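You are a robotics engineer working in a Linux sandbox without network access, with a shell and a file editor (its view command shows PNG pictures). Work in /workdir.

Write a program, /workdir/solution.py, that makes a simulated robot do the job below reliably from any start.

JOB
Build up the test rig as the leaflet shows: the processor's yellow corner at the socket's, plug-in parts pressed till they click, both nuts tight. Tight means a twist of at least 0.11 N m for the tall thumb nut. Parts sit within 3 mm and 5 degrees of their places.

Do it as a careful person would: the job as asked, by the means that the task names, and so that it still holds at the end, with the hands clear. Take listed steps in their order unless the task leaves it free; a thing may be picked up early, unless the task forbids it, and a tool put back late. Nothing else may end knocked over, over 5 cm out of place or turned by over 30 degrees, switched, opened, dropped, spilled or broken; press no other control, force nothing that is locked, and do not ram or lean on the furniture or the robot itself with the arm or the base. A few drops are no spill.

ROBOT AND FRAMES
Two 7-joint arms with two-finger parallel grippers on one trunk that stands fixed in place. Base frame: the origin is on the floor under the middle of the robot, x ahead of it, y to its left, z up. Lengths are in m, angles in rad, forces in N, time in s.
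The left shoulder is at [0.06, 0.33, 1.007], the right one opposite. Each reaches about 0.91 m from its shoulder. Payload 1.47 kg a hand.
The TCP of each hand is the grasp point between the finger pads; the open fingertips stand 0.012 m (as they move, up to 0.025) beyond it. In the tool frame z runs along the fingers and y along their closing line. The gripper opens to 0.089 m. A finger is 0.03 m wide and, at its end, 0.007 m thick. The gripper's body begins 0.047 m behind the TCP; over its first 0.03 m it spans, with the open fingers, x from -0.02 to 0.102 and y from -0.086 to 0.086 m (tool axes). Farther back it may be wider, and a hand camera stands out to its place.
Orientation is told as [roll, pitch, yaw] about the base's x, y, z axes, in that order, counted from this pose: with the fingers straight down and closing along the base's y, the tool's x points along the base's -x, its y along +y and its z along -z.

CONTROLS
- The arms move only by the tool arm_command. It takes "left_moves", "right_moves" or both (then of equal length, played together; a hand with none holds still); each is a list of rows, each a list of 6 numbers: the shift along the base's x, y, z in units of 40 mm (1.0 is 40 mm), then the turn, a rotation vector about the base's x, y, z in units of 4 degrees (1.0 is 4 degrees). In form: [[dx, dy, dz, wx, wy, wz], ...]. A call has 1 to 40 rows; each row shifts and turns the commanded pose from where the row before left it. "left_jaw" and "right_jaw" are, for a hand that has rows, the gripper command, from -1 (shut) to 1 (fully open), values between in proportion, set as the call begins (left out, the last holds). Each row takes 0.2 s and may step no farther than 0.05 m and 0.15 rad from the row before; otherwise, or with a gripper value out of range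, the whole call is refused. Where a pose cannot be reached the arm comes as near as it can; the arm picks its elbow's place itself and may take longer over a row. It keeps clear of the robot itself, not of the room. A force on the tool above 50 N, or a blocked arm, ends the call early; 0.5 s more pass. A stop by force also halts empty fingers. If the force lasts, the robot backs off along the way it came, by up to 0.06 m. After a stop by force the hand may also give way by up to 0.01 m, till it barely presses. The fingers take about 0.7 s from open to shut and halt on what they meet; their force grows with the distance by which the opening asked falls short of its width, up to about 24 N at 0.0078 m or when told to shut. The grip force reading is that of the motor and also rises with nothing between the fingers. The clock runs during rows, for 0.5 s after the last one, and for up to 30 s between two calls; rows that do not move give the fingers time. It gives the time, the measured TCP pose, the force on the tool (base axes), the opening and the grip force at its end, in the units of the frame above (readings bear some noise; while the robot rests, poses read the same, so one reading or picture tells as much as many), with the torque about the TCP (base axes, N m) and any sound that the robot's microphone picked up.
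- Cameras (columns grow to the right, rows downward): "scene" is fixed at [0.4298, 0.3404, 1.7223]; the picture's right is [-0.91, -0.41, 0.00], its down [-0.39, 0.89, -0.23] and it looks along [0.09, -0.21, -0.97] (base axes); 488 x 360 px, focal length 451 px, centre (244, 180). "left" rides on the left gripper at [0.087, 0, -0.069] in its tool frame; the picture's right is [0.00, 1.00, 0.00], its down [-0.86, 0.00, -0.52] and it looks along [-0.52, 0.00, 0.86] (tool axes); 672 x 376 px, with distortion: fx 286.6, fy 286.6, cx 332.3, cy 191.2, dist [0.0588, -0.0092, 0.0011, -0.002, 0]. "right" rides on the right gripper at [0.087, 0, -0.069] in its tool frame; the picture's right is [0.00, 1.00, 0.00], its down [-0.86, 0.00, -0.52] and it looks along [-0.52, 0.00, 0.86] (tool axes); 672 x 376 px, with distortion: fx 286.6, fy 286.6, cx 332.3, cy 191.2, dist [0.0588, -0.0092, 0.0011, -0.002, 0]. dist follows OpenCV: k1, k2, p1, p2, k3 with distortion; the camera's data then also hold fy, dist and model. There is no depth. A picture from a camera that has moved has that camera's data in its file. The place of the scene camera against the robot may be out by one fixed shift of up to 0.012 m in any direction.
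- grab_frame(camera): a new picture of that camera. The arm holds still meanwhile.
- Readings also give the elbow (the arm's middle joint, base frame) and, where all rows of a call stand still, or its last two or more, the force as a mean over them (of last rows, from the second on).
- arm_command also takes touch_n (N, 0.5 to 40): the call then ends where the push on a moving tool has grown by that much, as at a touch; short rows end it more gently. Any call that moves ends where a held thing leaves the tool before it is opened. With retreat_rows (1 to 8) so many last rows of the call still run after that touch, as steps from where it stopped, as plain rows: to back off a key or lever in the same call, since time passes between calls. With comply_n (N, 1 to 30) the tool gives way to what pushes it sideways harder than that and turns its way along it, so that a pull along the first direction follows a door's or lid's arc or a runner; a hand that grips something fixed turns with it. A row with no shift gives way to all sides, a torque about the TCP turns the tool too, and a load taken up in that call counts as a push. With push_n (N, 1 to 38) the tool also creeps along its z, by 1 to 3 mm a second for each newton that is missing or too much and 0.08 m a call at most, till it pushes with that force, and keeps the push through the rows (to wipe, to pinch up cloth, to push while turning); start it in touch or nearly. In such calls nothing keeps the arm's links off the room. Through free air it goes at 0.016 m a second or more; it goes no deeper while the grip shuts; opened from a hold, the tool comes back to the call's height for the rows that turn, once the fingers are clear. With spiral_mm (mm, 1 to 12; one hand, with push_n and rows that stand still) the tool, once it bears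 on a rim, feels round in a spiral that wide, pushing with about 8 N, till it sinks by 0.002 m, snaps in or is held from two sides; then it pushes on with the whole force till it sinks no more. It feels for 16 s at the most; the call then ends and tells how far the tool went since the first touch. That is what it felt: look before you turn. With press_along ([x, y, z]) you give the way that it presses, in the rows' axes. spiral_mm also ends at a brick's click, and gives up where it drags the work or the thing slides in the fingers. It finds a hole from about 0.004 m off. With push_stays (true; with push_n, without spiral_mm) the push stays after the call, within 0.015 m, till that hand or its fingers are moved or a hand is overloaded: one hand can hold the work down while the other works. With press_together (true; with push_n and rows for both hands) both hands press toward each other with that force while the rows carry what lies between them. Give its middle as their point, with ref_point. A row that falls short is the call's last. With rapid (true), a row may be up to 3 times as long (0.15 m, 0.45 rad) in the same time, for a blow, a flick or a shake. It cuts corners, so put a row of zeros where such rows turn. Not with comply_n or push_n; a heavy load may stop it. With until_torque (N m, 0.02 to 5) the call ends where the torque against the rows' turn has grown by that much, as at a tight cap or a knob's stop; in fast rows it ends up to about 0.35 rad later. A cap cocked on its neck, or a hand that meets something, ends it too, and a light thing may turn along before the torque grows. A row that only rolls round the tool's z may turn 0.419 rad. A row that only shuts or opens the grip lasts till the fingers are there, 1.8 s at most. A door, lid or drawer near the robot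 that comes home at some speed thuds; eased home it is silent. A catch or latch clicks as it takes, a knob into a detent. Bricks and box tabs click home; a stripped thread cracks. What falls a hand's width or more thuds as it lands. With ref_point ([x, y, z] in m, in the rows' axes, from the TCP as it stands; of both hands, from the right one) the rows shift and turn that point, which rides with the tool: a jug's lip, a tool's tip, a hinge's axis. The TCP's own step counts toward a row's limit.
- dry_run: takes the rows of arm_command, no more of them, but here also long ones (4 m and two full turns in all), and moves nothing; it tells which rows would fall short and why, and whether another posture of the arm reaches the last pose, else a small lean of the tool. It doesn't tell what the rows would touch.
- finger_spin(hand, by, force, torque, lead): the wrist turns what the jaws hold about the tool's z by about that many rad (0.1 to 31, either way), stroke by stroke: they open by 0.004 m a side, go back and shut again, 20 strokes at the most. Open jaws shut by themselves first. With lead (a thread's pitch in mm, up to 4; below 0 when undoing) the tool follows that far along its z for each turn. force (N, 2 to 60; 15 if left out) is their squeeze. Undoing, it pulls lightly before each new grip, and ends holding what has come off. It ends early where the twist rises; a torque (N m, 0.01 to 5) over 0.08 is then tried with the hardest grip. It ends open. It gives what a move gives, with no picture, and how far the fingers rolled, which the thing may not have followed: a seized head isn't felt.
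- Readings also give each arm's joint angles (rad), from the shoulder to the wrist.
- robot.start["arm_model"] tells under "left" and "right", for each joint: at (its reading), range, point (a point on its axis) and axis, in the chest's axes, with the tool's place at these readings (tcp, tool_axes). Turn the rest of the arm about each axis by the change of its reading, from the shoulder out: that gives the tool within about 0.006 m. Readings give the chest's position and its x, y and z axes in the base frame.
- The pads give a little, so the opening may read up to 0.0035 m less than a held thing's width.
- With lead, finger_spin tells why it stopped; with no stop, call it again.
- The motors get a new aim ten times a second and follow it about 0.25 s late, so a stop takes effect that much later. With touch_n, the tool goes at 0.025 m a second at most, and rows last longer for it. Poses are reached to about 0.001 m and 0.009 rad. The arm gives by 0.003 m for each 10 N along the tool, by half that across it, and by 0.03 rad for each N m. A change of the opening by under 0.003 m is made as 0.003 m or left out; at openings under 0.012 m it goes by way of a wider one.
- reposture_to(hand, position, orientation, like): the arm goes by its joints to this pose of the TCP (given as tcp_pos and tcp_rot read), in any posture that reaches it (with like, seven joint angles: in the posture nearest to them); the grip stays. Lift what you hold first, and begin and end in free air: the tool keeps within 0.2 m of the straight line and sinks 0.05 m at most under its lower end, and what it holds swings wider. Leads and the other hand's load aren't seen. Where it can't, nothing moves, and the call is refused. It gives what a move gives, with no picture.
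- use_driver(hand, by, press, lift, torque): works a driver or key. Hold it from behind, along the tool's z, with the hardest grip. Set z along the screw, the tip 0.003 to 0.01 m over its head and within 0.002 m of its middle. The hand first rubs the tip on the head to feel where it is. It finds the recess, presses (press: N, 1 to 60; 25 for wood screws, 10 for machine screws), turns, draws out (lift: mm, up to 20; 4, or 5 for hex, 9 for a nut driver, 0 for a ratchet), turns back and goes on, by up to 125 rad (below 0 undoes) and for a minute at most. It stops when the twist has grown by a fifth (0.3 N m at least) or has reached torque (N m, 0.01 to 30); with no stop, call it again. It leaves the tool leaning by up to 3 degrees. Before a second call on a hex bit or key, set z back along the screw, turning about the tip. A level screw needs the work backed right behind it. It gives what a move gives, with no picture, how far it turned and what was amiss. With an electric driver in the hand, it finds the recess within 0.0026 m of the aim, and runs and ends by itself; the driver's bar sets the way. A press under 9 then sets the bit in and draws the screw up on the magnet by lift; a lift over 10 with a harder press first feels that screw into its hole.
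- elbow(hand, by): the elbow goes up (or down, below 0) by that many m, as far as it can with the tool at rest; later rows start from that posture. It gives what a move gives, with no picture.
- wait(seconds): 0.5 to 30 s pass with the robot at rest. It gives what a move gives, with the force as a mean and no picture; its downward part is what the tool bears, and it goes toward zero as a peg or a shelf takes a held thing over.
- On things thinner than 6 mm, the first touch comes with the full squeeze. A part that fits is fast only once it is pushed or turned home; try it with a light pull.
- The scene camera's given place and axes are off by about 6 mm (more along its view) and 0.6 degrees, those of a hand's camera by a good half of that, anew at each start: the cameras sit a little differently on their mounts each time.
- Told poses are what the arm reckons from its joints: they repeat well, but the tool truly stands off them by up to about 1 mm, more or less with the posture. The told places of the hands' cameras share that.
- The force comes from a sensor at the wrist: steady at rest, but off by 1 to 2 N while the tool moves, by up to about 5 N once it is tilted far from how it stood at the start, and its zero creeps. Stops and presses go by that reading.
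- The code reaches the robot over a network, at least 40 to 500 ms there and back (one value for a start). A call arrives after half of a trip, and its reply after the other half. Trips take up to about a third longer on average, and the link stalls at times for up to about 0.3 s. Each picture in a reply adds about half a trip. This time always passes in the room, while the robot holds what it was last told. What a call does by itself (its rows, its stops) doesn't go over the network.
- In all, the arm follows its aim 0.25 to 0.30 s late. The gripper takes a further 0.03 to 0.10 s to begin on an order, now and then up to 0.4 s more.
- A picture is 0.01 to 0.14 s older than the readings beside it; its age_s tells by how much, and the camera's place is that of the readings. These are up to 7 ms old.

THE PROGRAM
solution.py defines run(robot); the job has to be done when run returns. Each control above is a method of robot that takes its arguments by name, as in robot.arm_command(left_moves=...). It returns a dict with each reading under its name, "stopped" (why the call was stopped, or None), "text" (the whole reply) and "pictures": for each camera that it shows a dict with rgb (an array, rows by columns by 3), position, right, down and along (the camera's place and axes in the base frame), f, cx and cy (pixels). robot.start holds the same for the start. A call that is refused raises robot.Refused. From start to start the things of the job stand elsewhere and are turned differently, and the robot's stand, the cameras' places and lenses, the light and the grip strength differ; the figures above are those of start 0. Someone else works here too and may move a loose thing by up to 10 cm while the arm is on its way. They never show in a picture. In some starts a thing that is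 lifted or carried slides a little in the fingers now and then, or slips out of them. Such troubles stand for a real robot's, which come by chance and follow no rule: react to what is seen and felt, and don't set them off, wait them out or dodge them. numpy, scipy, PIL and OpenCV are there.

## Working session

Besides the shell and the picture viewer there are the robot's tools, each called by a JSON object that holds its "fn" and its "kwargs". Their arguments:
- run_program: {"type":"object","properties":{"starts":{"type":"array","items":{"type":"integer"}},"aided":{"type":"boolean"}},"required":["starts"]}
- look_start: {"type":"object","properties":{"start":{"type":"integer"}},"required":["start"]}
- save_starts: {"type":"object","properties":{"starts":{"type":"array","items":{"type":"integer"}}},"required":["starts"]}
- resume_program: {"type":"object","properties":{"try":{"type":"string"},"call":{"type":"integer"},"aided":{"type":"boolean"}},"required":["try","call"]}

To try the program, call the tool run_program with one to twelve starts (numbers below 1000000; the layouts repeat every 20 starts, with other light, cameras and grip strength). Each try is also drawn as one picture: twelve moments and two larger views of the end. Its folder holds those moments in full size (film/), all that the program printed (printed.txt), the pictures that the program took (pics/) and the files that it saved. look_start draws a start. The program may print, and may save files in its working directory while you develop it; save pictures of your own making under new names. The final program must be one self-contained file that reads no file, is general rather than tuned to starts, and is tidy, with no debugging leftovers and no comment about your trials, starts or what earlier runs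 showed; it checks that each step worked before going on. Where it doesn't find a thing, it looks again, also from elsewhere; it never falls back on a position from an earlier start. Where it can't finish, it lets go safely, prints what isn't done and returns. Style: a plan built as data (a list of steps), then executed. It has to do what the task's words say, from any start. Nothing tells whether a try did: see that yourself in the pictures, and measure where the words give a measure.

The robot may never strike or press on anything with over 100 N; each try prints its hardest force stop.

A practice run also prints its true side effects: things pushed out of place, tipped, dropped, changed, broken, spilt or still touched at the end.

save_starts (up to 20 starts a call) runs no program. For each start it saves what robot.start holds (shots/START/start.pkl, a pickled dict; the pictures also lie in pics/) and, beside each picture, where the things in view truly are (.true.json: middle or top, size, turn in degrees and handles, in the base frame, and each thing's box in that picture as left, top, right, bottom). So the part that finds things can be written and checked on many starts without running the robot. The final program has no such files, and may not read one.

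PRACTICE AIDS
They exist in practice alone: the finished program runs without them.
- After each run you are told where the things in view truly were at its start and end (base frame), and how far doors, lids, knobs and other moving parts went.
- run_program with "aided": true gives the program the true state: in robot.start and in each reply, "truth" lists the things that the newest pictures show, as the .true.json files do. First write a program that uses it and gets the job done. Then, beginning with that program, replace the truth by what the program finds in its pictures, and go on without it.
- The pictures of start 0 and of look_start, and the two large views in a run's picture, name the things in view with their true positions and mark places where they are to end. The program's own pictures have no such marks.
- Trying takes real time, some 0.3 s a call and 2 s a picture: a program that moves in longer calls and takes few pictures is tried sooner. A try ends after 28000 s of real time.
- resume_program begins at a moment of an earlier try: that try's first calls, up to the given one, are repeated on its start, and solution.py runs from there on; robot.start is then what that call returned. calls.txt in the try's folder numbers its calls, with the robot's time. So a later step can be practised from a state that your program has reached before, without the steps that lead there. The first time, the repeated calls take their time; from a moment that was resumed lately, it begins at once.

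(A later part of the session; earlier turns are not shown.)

```bash
cd /workdir; cat src/h_grasp.py src/h_pinch.py
```

```text
# ---------------------------------------------------------------- grasps and routes

CARRY_Z = TABLE_Z + 110  # nothing on the table is as high as this
LEANS = (-25.5, 50.5)
HAND_BODY = Shape([box((-20, 102), (-86, 86), (-77, -47), FINGER_GREY),
                   box((-45, 110), (-70, 70), (-260, -77), FINGER_GREY)], 20)


def distance(points, thing, limit):
    """About how far the nearest of some points is from a thing, if that is under the limit."""
    shape, points = thing.shape, apply(inverse(thing.pose), points)
    points = points[((points > shape.low - limit) & (points < shape.high + limit)).all(1)]
    if not len(points):
        return limit
    return min(limit, *[(points @ prism.normals.T - prism.offsets).max(1).min() for prism in shape.prisms])


def clearance(tool, opening, obstacles, limit=6.0):
    """How far the hand is from the obstacles, up to the limit; its body has to keep clear of the table, too."""
    pieces = [*fingers(tool, opening), Thing("hand", HAND_BODY, tool)]
    vertices = np.vstack([piece.vertices for piece in pieces])
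    points = np.vstack([apply(thing.pose, thing.shape.points) for thing in obstacles])
    points = points[points[:, 2] > vertices[:, 2].min() - limit]
    return min(*[distance(points, piece, limit) for piece in pieces], *[distance(vertices, thing, limit) for thing in obstacles],
               pieces[-1].vertices[:, 2].min() - TABLE_Z - 3)


def roomiest_opening(tool, width, spares, obstacles):
    """The opening round a held width that leaves the fingers most room on both sides, and that room."""
    closed = clearance(tool, width, obstacles)
    return max((min(closed, spare, clearance(tool, width + 2 * spare, obstacles)), width + 2 * spare)
               for spare in spares)[::-1]


def support(shape, pose):
    """The plane just over the table on which a shape lies, in its own frame, as (normal, level)."""
    return pose[2, :3], (shape.vertices @ pose[2, :3]).min() + 1.2


def best_grip(hold, tip, planes):
    """Slides fingers that point as `tip` does till they cover the hold well and stay over the planes.

    Returns the tool's pose in the part's frame and the area that a pad covers.
    """
    outline = apply(tip, FINGER.prisms[0].corners * (1, 0, 1))
    across = np.linspace(-hold.half, hold.half, 21)
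    face = np.array([(x, 0, z) for x in across for z in np.linspace(hold.floor, hold.top, 21)])
    seen = apply(inverse(tip) @ hold.frame, face)
    sides, depths = (grid.ravel() for grid in np.meshgrid(np.arange(-20, 20.5), np.arange(-15, 15, 0.25)))
    allowed = depths < seen[:, 2].min() + 30
    for normal, level in planes:
        allowed &= (outline @ normal).min() + sides * (normal @ tip[:3, 0]) + depths * (normal @ tip[:3, 2]) > level - 0.25
    sides, depths = sides[allowed], depths[allowed]
    if not len(sides):
        return None, 0.0
    covered = (np.abs(seen[:, 0] - sides[:, None]) < 14.5) & (seen[:, 2] < depths[:, None] - 0.8)
    areas = covered.mean(1) * 2 * hold.half * (hold.top - hold.floor)
    off_centre = np.abs(covered @ face[:, 0]) / np.maximum(covered.sum(1), 1)
    best = np.argmax(np.sqrt(areas) - 0.4 * off_centre - 0.03 * np.abs(sides) + 0.02 * depths)
    return tip @ at(sides[best], 0, depths[best] - finger_reach(hold.width)), areas[best]


def carried(tool, things=()):
    """The tool's pose raised till the fingers and what they hold pass over everything."""
    lowest = min(thing.vertices[:, 2].min() for thing in (*fingers(tool, 20), Thing("hand", HAND_BODY, tool), *things))
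    return raised(tool, max(0, CARRY_Z - lowest))


def overhead(arm, tool, things=()):
    """The carrying pose over a tool's pose; far out, the fingers point outward to keep it in reach."""
    middle, sideways = at(*tool[:3, 3]), unit(np.cross(tool[:3, 3] - arm.kinematics.shoulder, UP))
    for angle in (0, 5, 10, 15):
        tilt = middle @ frame(axes=rotation(sideways * angle * DEG)) @ inverse(middle)
        pose = carried(tilt @ tool, moved(things, tilt))
        if arm.reaches(raised(pose, 10)):
            return pose
    return carried(tool, things)


@dataclass
class Route:
    """One way to hold a part and to get it somewhere."""
    cost: float
    grip: np.ndarray  # the tool in the part's frame
    width: float  # between the pads
    opening: float  # to take it
    grounded: bool = False  # the fingertips have to reach down to what the part lies on
    arm: Arm = None
    target: np.ndarray = None  # where the part is let go or handed over
    release: float = None  # the opening to let go of it
    onward: object = None  # the route of the arm that takes the part over


def cost_of(route):
    return route.cost if route else np.inf


def workable(tool, roll=0.3):
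    return abs(tool[2, 1]) < roll and tool[2, 2] < 0 and LEANS[0] < lean_of(tool) < LEANS[1]


def slant(tool):
    """What it costs that the fingers do not point straight down."""
    return (np.arccos(np.clip(-tool[2, 2], -1, 1)) / DEG / 20) ** 2


def strain(arm, tool, others=()):
    """How awkward it is for an arm to bring its tool to a pose and to some others."""
    margins = []
    for goal in (tool, *others):
        angles = arm.kinematics.posture(goal)
        if angles is None:
            return np.inf
        margins.append(arm.kinematics.margin(angles))
    return 0.06 / (min(margins) + 0.05) + max(0, -tool[1, 3] * arm.outward) / 400


def lifting(arm, part, pose, grip):
    """How awkward it is to hold a part at a pose and to lift it from there."""
    low = strain(arm, pose @ grip)
    return low if low == np.inf else max(low, strain(arm, overhead(arm, pose @ grip, [Thing(part.name, part.shape, pose)])))


def placed(route, part, poses, obstacles, bound=np.inf):
    """The route led on to the best of some (cost, pose of the part), or None if it would cost more than the bound."""
    best = None
    for cost, pose in sorted(poses, key=lambda entry: entry[0]):
        cost += route.cost
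        if cost < bound:
            cost += lifting(route.arm, part, pose, route.grip)
        if cost < bound:
            release, spare = roomiest_opening(pose @ route.grip, route.width, (4, 2.5, 1.5), obstacles)
            if spare > 0.5 and cost + 0.5 / spare < bound:
                bound = cost + 0.5 / spare
                best = replace(route, cost=bound, target=pose, release=release)
    return best


def by_holds(part, step, arms, obstacles, targets):
    """The cheapest route that takes a part by one of its holds, or None.

    `targets(hold, tip)` gives the plane that the fingers have to stay over, and a list of (cost, pose of the part).
    """
    options = []
    for hold in step.holds:
        for flip in (0, 180):
            for angle in range(-180, 180, 5):
                tip = hold.pointing(flip, angle)
                if workable(part.pose @ tip, 0.65):
                    plane, poses = targets(hold, tip)
                    if poses:
                        options.append((slant(part.pose @ tip) + min(cost for cost, _ in poses), poses, hold, tip, plane))
    best, resting = None, [support(part.shape, part.pose)] if part.on is None else []
    for least, poses, hold, tip, plane in sorted(options, key=lambda option: option[0]):
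        if least > cost_of(best):
            break
        grip, area = best_grip(hold, tip, [plane, *resting])
        if area < 25:
            continue
        efforts = {arm: lifting(arm, part, part.pose, grip) for arm in arms}
        if min(efforts.values()) == np.inf:
            continue
        opening, room = roomiest_opening(part.pose @ grip, hold.width, (7, 4, 2.5), obstacles)
        for arm in arms if room > 1.2 else ():
            cost = slant(part.pose @ tip) + 100 / area + 1.5 / room + efforts[arm]
            best = placed(Route(cost, grip, hold.width, opening, arm=arm), part, poses, obstacles, cost_of(best)) or best
    return best


def to_seat(step, rig):
    height = step.lead_in if step.fixing in ("drop", "screw") else 0
    poses = [rig.pose @ step.seat @ at(0, 0, height, yaw) for yaw in range(0, 360, step.period)]

    def targets(hold, tip):
        allowed = workable(tip, 0.05) and (step.fixing not in ("drop", "screw") or slant(tip) < 0.025)
        return hold and (UP, hold.floor), [(slant(tip), pose) for pose in poses if allowed]

    return targets


def to_table(shape, resting, spots):
    """Onto free spots, let go so little tilted that the part falls into the given resting attitude."""
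    def targets(_, tip):
        lean = lean_of(resting @ tip)
        tilt = np.clip(np.clip(lean, LEANS[0] + 0.5, LEANS[1] - 0.5) - lean, -20, 20)
        attitude = resting @ frame(axes=rotation(tip[:3, 1] * tilt * DEG))
        if not workable(attitude @ tip):
            return None, []
        middle = apply(attitude, shape.middle)
        return support(shape, attitude), [
            (cost + abs(tilt) / 10 + slant(attitude @ tip), on_table(shape, at(*spot, 0, yaw) @ shifted(attitude, -middle)))
            for cost, spot in spots for yaw in range(0, 360, 45)]

    return targets


# ---------------------------------------------------------------- parts that lie the wrong way

FINGER_END = FINGER.points[FINGER.points[:, 2] > -22][::2]
MEETING_HEIGHT = 1020
STANDOFF = 90  # from which a hand comes in to take a part over


def pinch_axes(pose, button_on_top):
    """The tool's axes for all ways to come from above at a part, closing along or across one of its own axes."""
    lines = []
    for line in (*np.cross(pose[:3, :3].T, UP), *pose[:3, :3].T):
        if length(line) > 0.4 and abs(line[2]) < 0.6 and not (button_on_top and abs(line @ pose[:3, 2]) > 0.3):
            if all(abs(line @ other) < 0.998 * length(line) for other in lines):
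                lines.append(unit(line))
    for line in lines:
        down = unit(line * line[2] - UP)
        for lean in range(-48, 49, 12):
            yield frame(axes=np.c_[np.cross(line, down), line, down]) @ turned(y=lean)


def outline(points, levels):
    """For points sorted by depth: their least and greatest y above each level."""
    last = np.maximum(np.searchsorted(points[:, 2], levels) - 1, 0)
    return np.c_[np.minimum.accumulate(points[:, 1])[last], np.maximum.accumulate(points[:, 1])[last]]


def pinches_at(axes, points, middle, ground):
    """The pinches of fingers that go down at x = 0, from the part's points, sorted by depth, and its middle's x."""
    on_pad, near_pad = points[np.abs(points[:, 0]) < 12.5], points[np.abs(points[:, 0]) < 17.5]
    if len(on_pad) < 6:
        return
    levels = np.arange(on_pad[0, 2] + 1.5, min(on_pad[-1, 2] + 6, near_pad[0, 2] + 30), 0.25)
    ends = outline(on_pad, levels - 1.4)
    sure = np.abs(ends - outline(near_pad, levels + 0.6)).max(1) < 0.3
    for run in np.split(np.flatnonzero(sure), np.flatnonzero(np.diff(np.flatnonzero(sure)) > 1) + 1):
        if not len(run) or not np.ptp(ends[run[0]]) > 1.3:
            continue
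        low, high = ends[run[0]]
        for spare in (5, 2.5):
            tips = np.vstack([FINGER_END * (1, way, 1) + (0, end + way * step, 0)
                              for way, end in ((-1, low), (1, high)) for step in (0, spare)])
            room = np.minimum.accumulate(headroom(ground, apply(axes, tips) + levels[run, None, None] * axes[:3, 2]).min(1))
            if room[0] < 0 or high - low + 2 * spare > FULL_OPENING:
                continue
            bites = levels[run] - levels[run[0]] + 0.4
            costs = np.where(room < 0, np.inf, 4 / np.minimum(bites, 9) + 0.4 * (room < 1.5) + 0.5 * (bites > bites[-1] - 0.7))
            depth = levels[run[costs.argmin()]]
            held = on_pad[on_pad[:, 2] < depth - 1]
            one, other = (held[np.abs(held[:, 1] - end) < 0.5][:, ::2] for end in (low, high))
            shared = np.minimum(one.max(0), other.max(0)) - np.maximum(one.min(0), other.min(0))
            skew = length(np.minimum(shared, 0)) / (high - low)
            if shared[0] > 1.5 and skew < 0.45:
                lever = length((one.mean(0) + other.mean(0)) / 2 - (middle, 0))
                yield (costs.min() + 3 / spare + 4 * skew + (3 + lever / 3) / (length(np.maximum(shared, 0)) + 1),
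                       axes @ at(0, (low + high) / 2, depth - finger_reach(high - low)), high - low, spare,
                       room[costs.argmin()] < 1.5)


def pinches(part, step, obstacles):
    """All the ways to pinch a part wherever it offers two sides, the cheapest first."""
    ground, routes = cv2.dilate(relief(obstacles), np.ones((3, 3))), []
    for axes in pinch_axes(part.pose, step.button_on_top):
        axes = shifted(axes, part.middle)
        points = apply(inverse(axes) @ part.pose, part.shape.points)
        points = points[points[:, 2].argsort()]
        for side in np.arange(points[:, 0].min() - 10, points[:, 0].max() + 10, 0.6 + np.ptp(points[:, 0]) / 35):
            for cost, tool, width, spare, grounded in pinches_at(axes @ at(side), points - (side, 0, 0), -side, ground):
                routes += [Route(cost + slant(tool) / 2, inverse(part.pose) @ tool @ flip, width, width + 2 * spare, grounded)
                           for flip in (at(), at(yaw=180)) if workable(tool @ flip, 1)]
    for route in routes:
        route.cost += 2.5 * sum(abs(route.grip[:3, 1] @ miss[:3, 1]) > 0.9 and length(gap(route.grip, miss)[0]) < 15
                                for miss in part.misses)
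    return sorted(routes, key=cost_of)


def taken_by(arm, route, part, obstacles):
    """A pinch given to an arm, or None if that arm cannot make it."""
    effort = lifting(arm, part, part.pose, route.grip)
    tool = part.pose @ route.grip @ at(z=-3)
    if effort < np.inf and min(clearance(tool, opening, obstacles) for opening in (route.width, route.opening)) > 0.8:
        return replace(route, cost=route.cost + effort, arm=arm)
    return None


def by_pinches(part, routes, arms, obstacles, targets):
    """The cheapest of the pinches that leads to one of the targets, or None."""
    best = None
    for route in routes[:400]:
        if route.cost + 1.5 > cost_of(best):
            break
        poses = targets(None, route.grip)[1]
        for arm in arms if poses else ():
            taken = taken_by(arm, route, part, obstacles)
            best = taken and placed(taken, part, poses, obstacles, cost_of(best)) or best
    return best


def seatings(part, step, arms, rig, obstacles):
    """The routes to the seat for a part that could be taken from any side, with deep and with shallow grips."""
    routes, targets = [], to_seat(step, rig)
    for hold in step.holds:
        for floor in np.arange(hold.floor, max(hold.floor + 1, hold.top - 4.5), max(2, (hold.top - hold.floor - 5) / 4)):
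            for tip in [hold.pointing(flip, lean) for flip in (0, 180) for lean in (0, -20, 20)]:
                poses = targets(hold, tip)[1]
                grip, area = best_grip(hold, tip, [(UP, floor)]) if poses else (None, 0)
                routes += [placed(Route(150 / area, grip, hold.width, hold.width + 10, arm=arm), part, poses, obstacles)
                           for arm in arms if area > 15]
    return [route for route in routes if route]


class Hands:
    """Hands on one part, as boxes that hold them shut and open, to tell how near they come to another."""

    BOX_EDGES = np.unique([np.roll((along, a, b), k) for along in np.linspace(0, 1, 5)
                           for a in (0, 1) for b in (0, 1) for k in range(3)], axis=0)

    def __init__(self, routes):
        self.grips = np.float32([route.grip for route in routes])
        self.boxes = np.float32([self.half(route.width / 2, route.opening / 2, finger_reach(route.width)) for route in routes])
        low, high = self.boxes[:, :, :1], self.boxes[:, :, 1:]
        points = (low + self.BOX_EDGES * (high - low)).reshape(len(routes), -1, 3)
        points = np.hstack([points, points * (1, -1, 1)])
        self.points = np.float32(points @ self.grips[:, :3, :3].transpose(0, 2, 1) + self.grips[:, None, :3, 3])

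    @staticmethod
    def half(inner, outer, tip):
        return [[(-15.8, inner, tip - 42), (15.8, outer + 7, tip)], [(-7.3, inner, tip - 45), (7.3, outer + 14, tip - 8)],
                [(-17, 0, -47), (17, outer + 35, tip - 39)], [(-22, 0, -77), (104, 88, -45)],
                [(-50, 0, -170), (112, 72, -75)]]

    def distances(self, points):
        local = ((points - self.grips[:, None, :3, 3]) @ self.grips[:, :3, :3]).transpose(2, 0, 1)[:, :, None]
        local[1] = np.abs(local[1])
        low, high = self.boxes.transpose(2, 3, 0, 1)[..., None]
        return np.maximum(low - local, local - high).max(0).min((1, 2))

    def gaps(self, other):
        return np.minimum(self.distances(other.points), other.distances(self.points))


def meeting(part, giving, taking, easel):
    """The cheapest pose in the air at which both arms reach a part, as (cost, pose)."""
    toward_giver = np.array([0, giving.arm.outward, 0])
    along, across = taking.grip[:3, 2], unit(np.cross(taking.grip[:3, 2], giving.grip[:3, 2] + 0.01 * taking.grip[:3, 0]))
    best = (np.inf, None)
    for tilt in (20, 45, 70, 90):
        down = np.sin(tilt * DEG) * toward_giver - np.cos(tilt * DEG) * UP
        ahead = np.cross(UP, toward_giver)
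        attitude = np.c_[down, ahead, np.cross(down, ahead)] @ np.c_[along, across, np.cross(along, across)].T
        for x, roll, yaw in ((430, 0, 0), (430, 35, 0), (430, -35, 0), (370, 0, 25), (370, 0, -25)):
            pose = at(x, 0, MEETING_HEIGHT, yaw) @ turned(y=roll) @ frame(axes=attitude) @ at(*-part.shape.middle)
            cost = (tilt / 60) ** 2 + abs(roll + yaw) / 100
            for route in (giving, taking):
                tool = pose @ route.grip
                if cost < best[0]:
                    clear = clearance(tool, route.opening, [easel], 30) >= 30 and np.allclose(carried(tool), tool)
                    cost += strain(route.arm, tool, [tool @ at(z=-STANDOFF)]) + (route is giving) * slant(tool) / 40 if clear else np.inf
            best = min(best, (cost, pose), key=lambda entry: entry[0])
    return best


def by_handover(part, routes, onward, obstacles, easel):
    """The cheapest of the pinches from which the other arm can take the part over for one of the onward routes."""
    best, takers, tried = None, onward and Hands(onward), 0
    for route in routes if onward else ():
        if route.cost + min(map(cost_of, onward)) + 2 > cost_of(best) or tried > (8 if best else 60):
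            break
        gaps = takers.gaps(Hands([route]))
        costs = np.where(gaps > 1.5, [taking.cost for taking in onward] + 4 / np.clip(gaps, 1, 8), np.inf)
        for giver in {taking.arm.other for taking, cost in zip(onward, costs) if route.cost + cost + 1 < cost_of(best)}:
            giving = taken_by(giver, route, part, obstacles)
            for k in [k for k in costs.argsort() if giving and onward[k].arm is not giver and costs[k] < np.inf][:2]:
                effort, pose = meeting(part, giving, onward[k], easel)
                tried += 1
                if giving.cost + costs[k] + effort < cost_of(best):
                    best = replace(giving, cost=giving.cost + costs[k] + effort, target=pose, release=route.opening, onward=onward[k])
    return best


def shove(part, arms, obstacles, way_length=35):
    """A route on which shut fingers push a part along what it lies on, into more room, or None."""
    ground, points, routes = relief(obstacles), apply(part.pose, part.shape.points), []
    crowding = cv2.GaussianBlur(np.minimum(ground - TABLE_Z, 40), (0, 0), 20)
    solid, tips = cv2.erode(ground, np.ones((5, 5))), np.vstack([FINGER_END, FINGER_END * (1, -1, 1)])
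    for angle in range(0, 360, 15):
        along = at(*part.middle[:2], 0, angle)
        way, local = along[:3, 0], apply(inverse(along), points)
        blocked = [np.mean(headroom(solid, points + far * way) < -1) for far in np.linspace(0, way_length, 8)]
        end = along[:3, 3] + way_length * way
        for turn in range(0, 360, 90):
            behind = local[np.abs(local[:, 1]) < 19, 0].min() - 19
            tool = along @ tool_pose((behind, 0, finger_reach(0)), turn)
            sweep = np.linspace(0, way_length + (4 if turn % 180 == 0 else 12), 8)[:, None] * way
            floor = 0.7 - headroom(ground, apply(tool, tips) + sweep[:, None]).min()
            bite = local[(np.abs(local[:, 1]) < 6) & (local[:, 0] < 0), 2].max(initial=0) - floor
            if bite > 0.8:
                cost = (50 * (max(blocked) - blocked[0]) - headroom(crowding, end) / 3 + 3 / bite
                        + length(end[:2] - (480, 0)) / 30)
                routes.append((cost, raised(tool, floor), sweep))
    for cost, tool, sweep in sorted(routes, key=lambda entry: entry[0]):
        for arm in arms:
            poses = [shifted(tool, shift) for shift in sweep[[0, 3, -1]]]
            if strain(arm, overhead(arm, tool), poses) < 1.2 and min(clearance(raised(pose, 2), 0, obstacles) for pose in poses) > 1:
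                return Route(cost, inverse(part.pose) @ tool, 0, 0, True, arm, shifted(part.pose, sweep[-1]))
    return None
```

```bash
cd /workdir; cat src/i_bench.py
```

```text
# ---------------------------------------------------------------- what is where

FIRST_LOOKS = ((500, 50), (350, 50), (650, 50), (500, 250))  # where the rig is looked for
GRID = np.array([(x, y, 0) for x in range(-150, 151, 10) for y in range(-140, 141, 10)], float)


def outlook(arm, place):
    """A pose from which the arm's camera looks down on a place on the table."""
    way = np.r_[place, TABLE_Z] - arm.kinematics.shoulder
    for nearer in (0, 0.1, 0.2, 0.3):
        for lean in (31, 15, 0, -15):
            tool = tool_pose((0, 0, 0), 180 + np.arctan2(way[1], way[0]) / DEG / 2, lean)
            camera = tool @ CAMERA_MOUNT
            tool = shifted(tool, np.r_[place - nearer * way[:2], TABLE_Z] - 400 * camera[:3, 2] - camera[:3, 3])
            if arm.reaches(tool):
                return tool
    raise Trouble("a place on the table cannot be looked at")


def levelled(thing):
    """The pose in which a thing would lie flat on the table."""
    up = thing.pose[2, :3]
    axis = np.round(up / np.abs(up).max() / 1.999)
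    pose = thing.pose @ frame(axes=rotation(np.cross(axis, up)))
    return on_table(thing.shape, shifted(pose, thing.middle - apply(pose, thing.shape.middle)))


def calibrate(arm, rig, views, with_fingers):
    """Finds how a camera sits on its hand, from views of the rig and, once that is roughly known, of its fingers."""
    reaches = (3, 2) if with_fingers else (16, 8, 4, 2)
    on_rig, on_fingers = [], []
    for view in views:
        view.pose, whole_hand = view.tool @ arm.mount, view.fingers
        on_rig.append(fit([rig], [view], [], (6, 6, 6, 1, 1, 2), rig.pose, reaches))
        view.fingers = whole_hand[2:]
        on_fingers.append(fit(whole_hand[:2], [view], [rig], (2, 2, 2, 0.3, 0.3, 0.3), view.tool, (5, 3, 2)))
        view.fingers = whole_hand
    if min(seen.quality for seen in on_rig) < 0.5:
        raise Trouble("the rig is not where it was seen")

    def misfit(seen, motion, about):
        weights = np.linalg.cholesky(seen.information + 1e-6 * np.eye(6)).T
        return weights @ (untwist(inverse(about) @ motion @ about) - seen.change)

    def residuals(unknown):
        mount, (x, y, z, yaw), slack = arm.mount @ twist(unknown[:6]), unknown[6:10], unknown[10:].reshape(-1, 6)
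        rig_motion = rig.pose @ at(x, y, z, yaw) @ inverse(rig.pose)
        terms = [unknown[:6] / (5, 5, 5, 0.01, 0.01, 0.01), [z / 0.5], *slack / (0.15, 0.15, 0.15, 1e-3, 1e-3, 1e-3)]
        for view, rig_seen, fingers_seen, error in zip(views, on_rig, on_fingers, slack):
            terms.append(misfit(rig_seen, view.pose @ inverse(view.tool @ twist(error) @ mount) @ rig_motion, rig.pose))
            if with_fingers:
                terms.append(np.arcsinh(0.3 * misfit(fingers_seen, view.pose @ inverse(view.tool @ mount), view.tool)))
        return np.concatenate(terms)

    unknown = least_squares(residuals, np.zeros(10 + 6 * len(views)), x_scale="jac").x
    arm.mount = arm.mount @ twist(unknown[:6])
    rig.pose = rig.pose @ at(*unknown[6:8], 0, unknown[9])


class Bench:
    """Both arms, and the things on the table as they were last seen."""

    def __init__(self, robot):
        self.link = Link(robot)
        left, right = self.arms = [Arm(self.link, side) for side in ("left", "right")]
        left.other, right.other = right, left
        self.rig, *pads = [Thing(name, shape, at(z=TABLE_Z), lost=True)
                           for name, shape in (("rig", RIG), ("tray", TRAY), ("holder", HOLDER))]
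        stores = {pad.name: pad for pad in pads}
        self.parts = {}
        for step in PLAN:
            store = stores.get(step.store)
            pose = store.pose @ step.stored if store else on_table(step.shape, step.stored)
            self.parts[step.name] = Thing(step.name, step.shape, pose, store, lost=not store)
        self.things = [self.rig, *pads, *self.parts.values()]
        self.easel = self.table_corner = None
        self.overviews = []

    def base_of(self, thing):
        return self.base_of(thing.on) if isinstance(thing.on, Thing) else thing

    def group(self, base):
        return [thing for thing in self.things if self.base_of(thing) is base and (thing is base or not thing.lost)]

    def besides(self, *things):
        return [thing for thing in self.things if thing not in things and not (thing.lost or self.base_of(thing).lost)]

    def held_by(self, arm):
        return [thing for thing in self.things if thing.on is arm]

    # ------------------------------------------------------------ getting about

    def rise(self, arm, extra=0.0):
        goal = overhead(arm, raised(arm.pose, extra), moved(self.in_hand(arm), at(z=extra)))
        if goal[2, 3] - arm.pose[2, 3] > 8:
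            try:
                arm.move(goal)
            except Shortfall:
                arm.move(shifted(goal, 60 * unit((450, 200 * arm.outward, goal[2, 3]) - goal[:3, 3])))

    def in_hand(self, arm):
        """What an arm holds, with its pose brought up to date."""
        held = self.held_by(arm)
        for thing in held:
            thing.pose = arm.pose @ thing.in_tool
        return held

    def park(self, arm):
        if length(gap(arm.pose, arm.parking)[0]) > 30:
            self.rise(arm)
            arm.swing_to(arm.parking)

    def travel(self, arm, goal):
        """Goes to a high pose, over everything, with the other arm out of the way."""
        self.park(arm.other)
        self.rise(arm)
        sag = arm.sag(goal)
        if sag > 8 and arm.reaches(raised(goal, sag)):
            self.rise(arm, sag)
            arm.swing_to(raised(goal, sag))
            arm.move(goal)
        else:
            arm.swing_to(goal)

    def look(self, arm):
        self.in_hand(arm)
        return arm.look()

    # ------------------------------------------------------------ finding things

    def overview(self, arm, places):
        views = []
        for place in places:
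            self.travel(arm, outlook(arm, np.array(place, float)))
            if arm.opening > 30 and not self.held_by(arm):
                arm.grip(20)
            views.append(self.look(arm))
        return views

    def survey(self):
        x, y = self.rig.middle[:2]
        self.overviews = [view for arm in self.arms
                          for view in self.overview(arm, [(x + ahead, y + 130 * arm.outward) for ahead in (-110, 110)])]

    def look_round(self, arm, place, yaws=(90, 180, 270, 0)):
        """Close views of a place on the table from several sides."""
        views, inward = [], unit(np.array([450, 150 * arm.outward]) - place)
        for yaw in yaws:
            for nearer in (0, 40, 80, 120):
                pose = carried(tool_pose((*(place + nearer * inward), TABLE_Z), yaw))
                if arm.reaches(pose) and clearance(pose, 20, [self.easel]) > 0:
                    self.travel(arm, pose)
                    if arm.opening > 45:
                        arm.grip(20)
                    views.append(self.look(arm))
                    break
        return views

    def nearest_arm(self, place):
        return min(self.arms, key=lambda arm: length(place - arm.kinematics.shoulder[:2]))

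    def find(self, base, views, within=np.inf):
        """Searches views for a thing that lies on the table, with all that it bears."""
        group, others = self.group(base), self.besides(*self.group(base))
        origin = at(*base.middle[:2], TABLE_Z)
        allowed = np.linalg.norm(CELLS - base.middle[:2], axis=2) < within
        score, found = search(moved(group, inverse(origin)), views, others, allowed)
        if score > 0.15 and base.lost or score > 0.3 and length(gap(origin, found)[0]) > 8:
            for thing in group:
                thing.pose = found @ inverse(origin) @ thing.pose
            base.lost = False
        return not base.lost

    def find_again(self, base):
        """Looks round the place where a thing was, then over the whole table."""
        place = base.middle[:2]
        if place.any() and self.find(base, self.overview(self.nearest_arm(place), [place - (80, 0), place + (40, 0)]), 180):
            return True
        self.survey()
        return self.find(base, self.overviews)

    def take_stock(self):
        """Looks over the table for things that have been moved."""
        self.survey()
        for thing in self.besides():
            if thing.on is None and not thing.stray:
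                self.find(thing, self.overviews, 130)

    def locator(self, part, place):
        """Looks round a place, with the other arm too if the nearer one gets few views."""
        arm = self.nearest_arm(place)
        views = self.look_round(arm, place)
        if len(views) < 3:
            views += self.look_round(arm.other, place)
        return Locator(part.shape, views, self.besides(part), self.table_corner) if len(views) > 1 else None

    def locate(self, part):
        """Finds a part wherever and however it lies: near its last place, else farther and farther off."""
        last = part.middle[:2]
        tiles = [self.rig.middle[:2] + (x, y) for x in (-130, 80) for y in (-200, 0, 200, 380)]
        for place in (last, *sorted(tiles, key=lambda tile: length(tile - last))):
            if not (locator := self.locator(part, place)):
                continue
            seen = locator.find(shifted(part.pose, (*(place - last), 0)))
            middle = apply(seen.pose, part.shape.middle)[:2]
            if seen.quality > 0.42 and length(middle - place) > 30:
                locator = self.locator(part, middle) or locator
                seen = max(locator.refine(seen.pose), locator.find(seen.pose))
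            if seen.quality > 0.5:
                part.pose = max(seen.pose, on_table(part.shape, seen.pose), key=lambda pose: pose[2, 3])
                part.views, part.lost, part.stray = locator.views, False, True
                return
        raise Impasse("it cannot be found")

    def get_bearings(self):
        """Finds the rig, calibrates both cameras over it and finds everything else."""
        left = self.arms[0]
        for place in FIRST_LOOKS:
            view, = self.overview(left, [place])
            left.even_out(view, GRID + (*place, TABLE_Z), 80)
            if self.find(self.rig, [view]):
                break
        else:
            raise Trouble("the rig cannot be found")
        border = GRID[(np.abs(GRID) > (130, 115, 1)).any(1)]
        for arm in self.arms:
            view, = self.overview(arm, [self.rig.middle[:2]])
            arm.even_out(view, apply(self.rig.pose, border), 55)
            views = []
            for yaw, opening in ((90, FULL_OPENING), (180, 60), (-90, 30)):
                poses = [tool_pose(apply(self.rig.pose, (-back, 0, 145)), yaw) for back in (0, 40, 80)]
                for pose in [pose for pose in poses if arm.reaches(pose)][:1]:
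                    self.travel(arm, pose)
                    arm.grip(opening)
                    views.append(self.look(arm))
            for with_fingers in (False, True):
                calibrate(arm, self.rig, views, with_fingers)
        self.survey()
        behind = np.linalg.norm(CELLS - self.rig.middle[:2] - (250, 0), axis=2) < 120
        (_, foot), = sightings([Thing("leaflet", LEAFLET_FOOT, at())], self.overviews, range(-8, 9, 2), 1, behind)
        self.easel = Thing("easel", EASEL, foot)
        self.table_corner = self.rig.middle[:2] - (225, 310)
        for thing in self.things:
            if thing.lost:
                self.find(thing, self.overviews)

    def track(self, base, view, wide=False):
        """Refines the pose of a thing that lies on the table, with all that it bears."""
        group = self.group(base)
        Fit(levelled(base) @ inverse(base.pose), *[None] * 4).move(group)
        large = len(group) > 1 or base is self.rig
        spread = (4, 4, 0.7, 0.15, 0.15, 2) if large else (4, 4, 0.3, 0.01, 0.01, 5)
        seen = fit(group, [view], self.besides(*group), spread, reaches=(12, 5, 2) if wide else (5, 2))
        if seen.quality < 0.3:
            base.lost = True
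            raise Trouble(f"the {base.name} is not where it was")
        seen.move(group)

    def free_spots(self):
        """Bare places on the table, as (cost, place)."""
        seen, covered = mosaic(self.overviews, 0)
        bare = np.uint8(covered & (np.abs(sharpened(seen)) < (0.06, 0.08, 0.08)).all(-1))
        for thing in (*self.besides(), self.easel):
            corners = (thing.vertices[:, :2] - AREA[0]) / CELL
            cv2.fillConvexPoly(bare, cv2.convexHull(np.int32(corners[:, ::-1])), 0)
        room = cv2.distanceTransform(np.pad(bare, 1), cv2.DIST_L2, 5)[1:-1, 1:-1] * CELL
        costs = np.where(room > 32, 40 / (room + 1) + np.linalg.norm(CELLS - (480, 0), axis=2) / 200, np.inf)
        spots = []
        while len(spots) < 6 and costs.min() < np.inf:
            cell = np.unravel_index(costs.argmin(), costs.shape)
            spots.append((costs[cell], CELLS[cell]))
            costs[np.linalg.norm(CELLS - CELLS[cell], axis=2) < 60] = np.inf
        return spots
```

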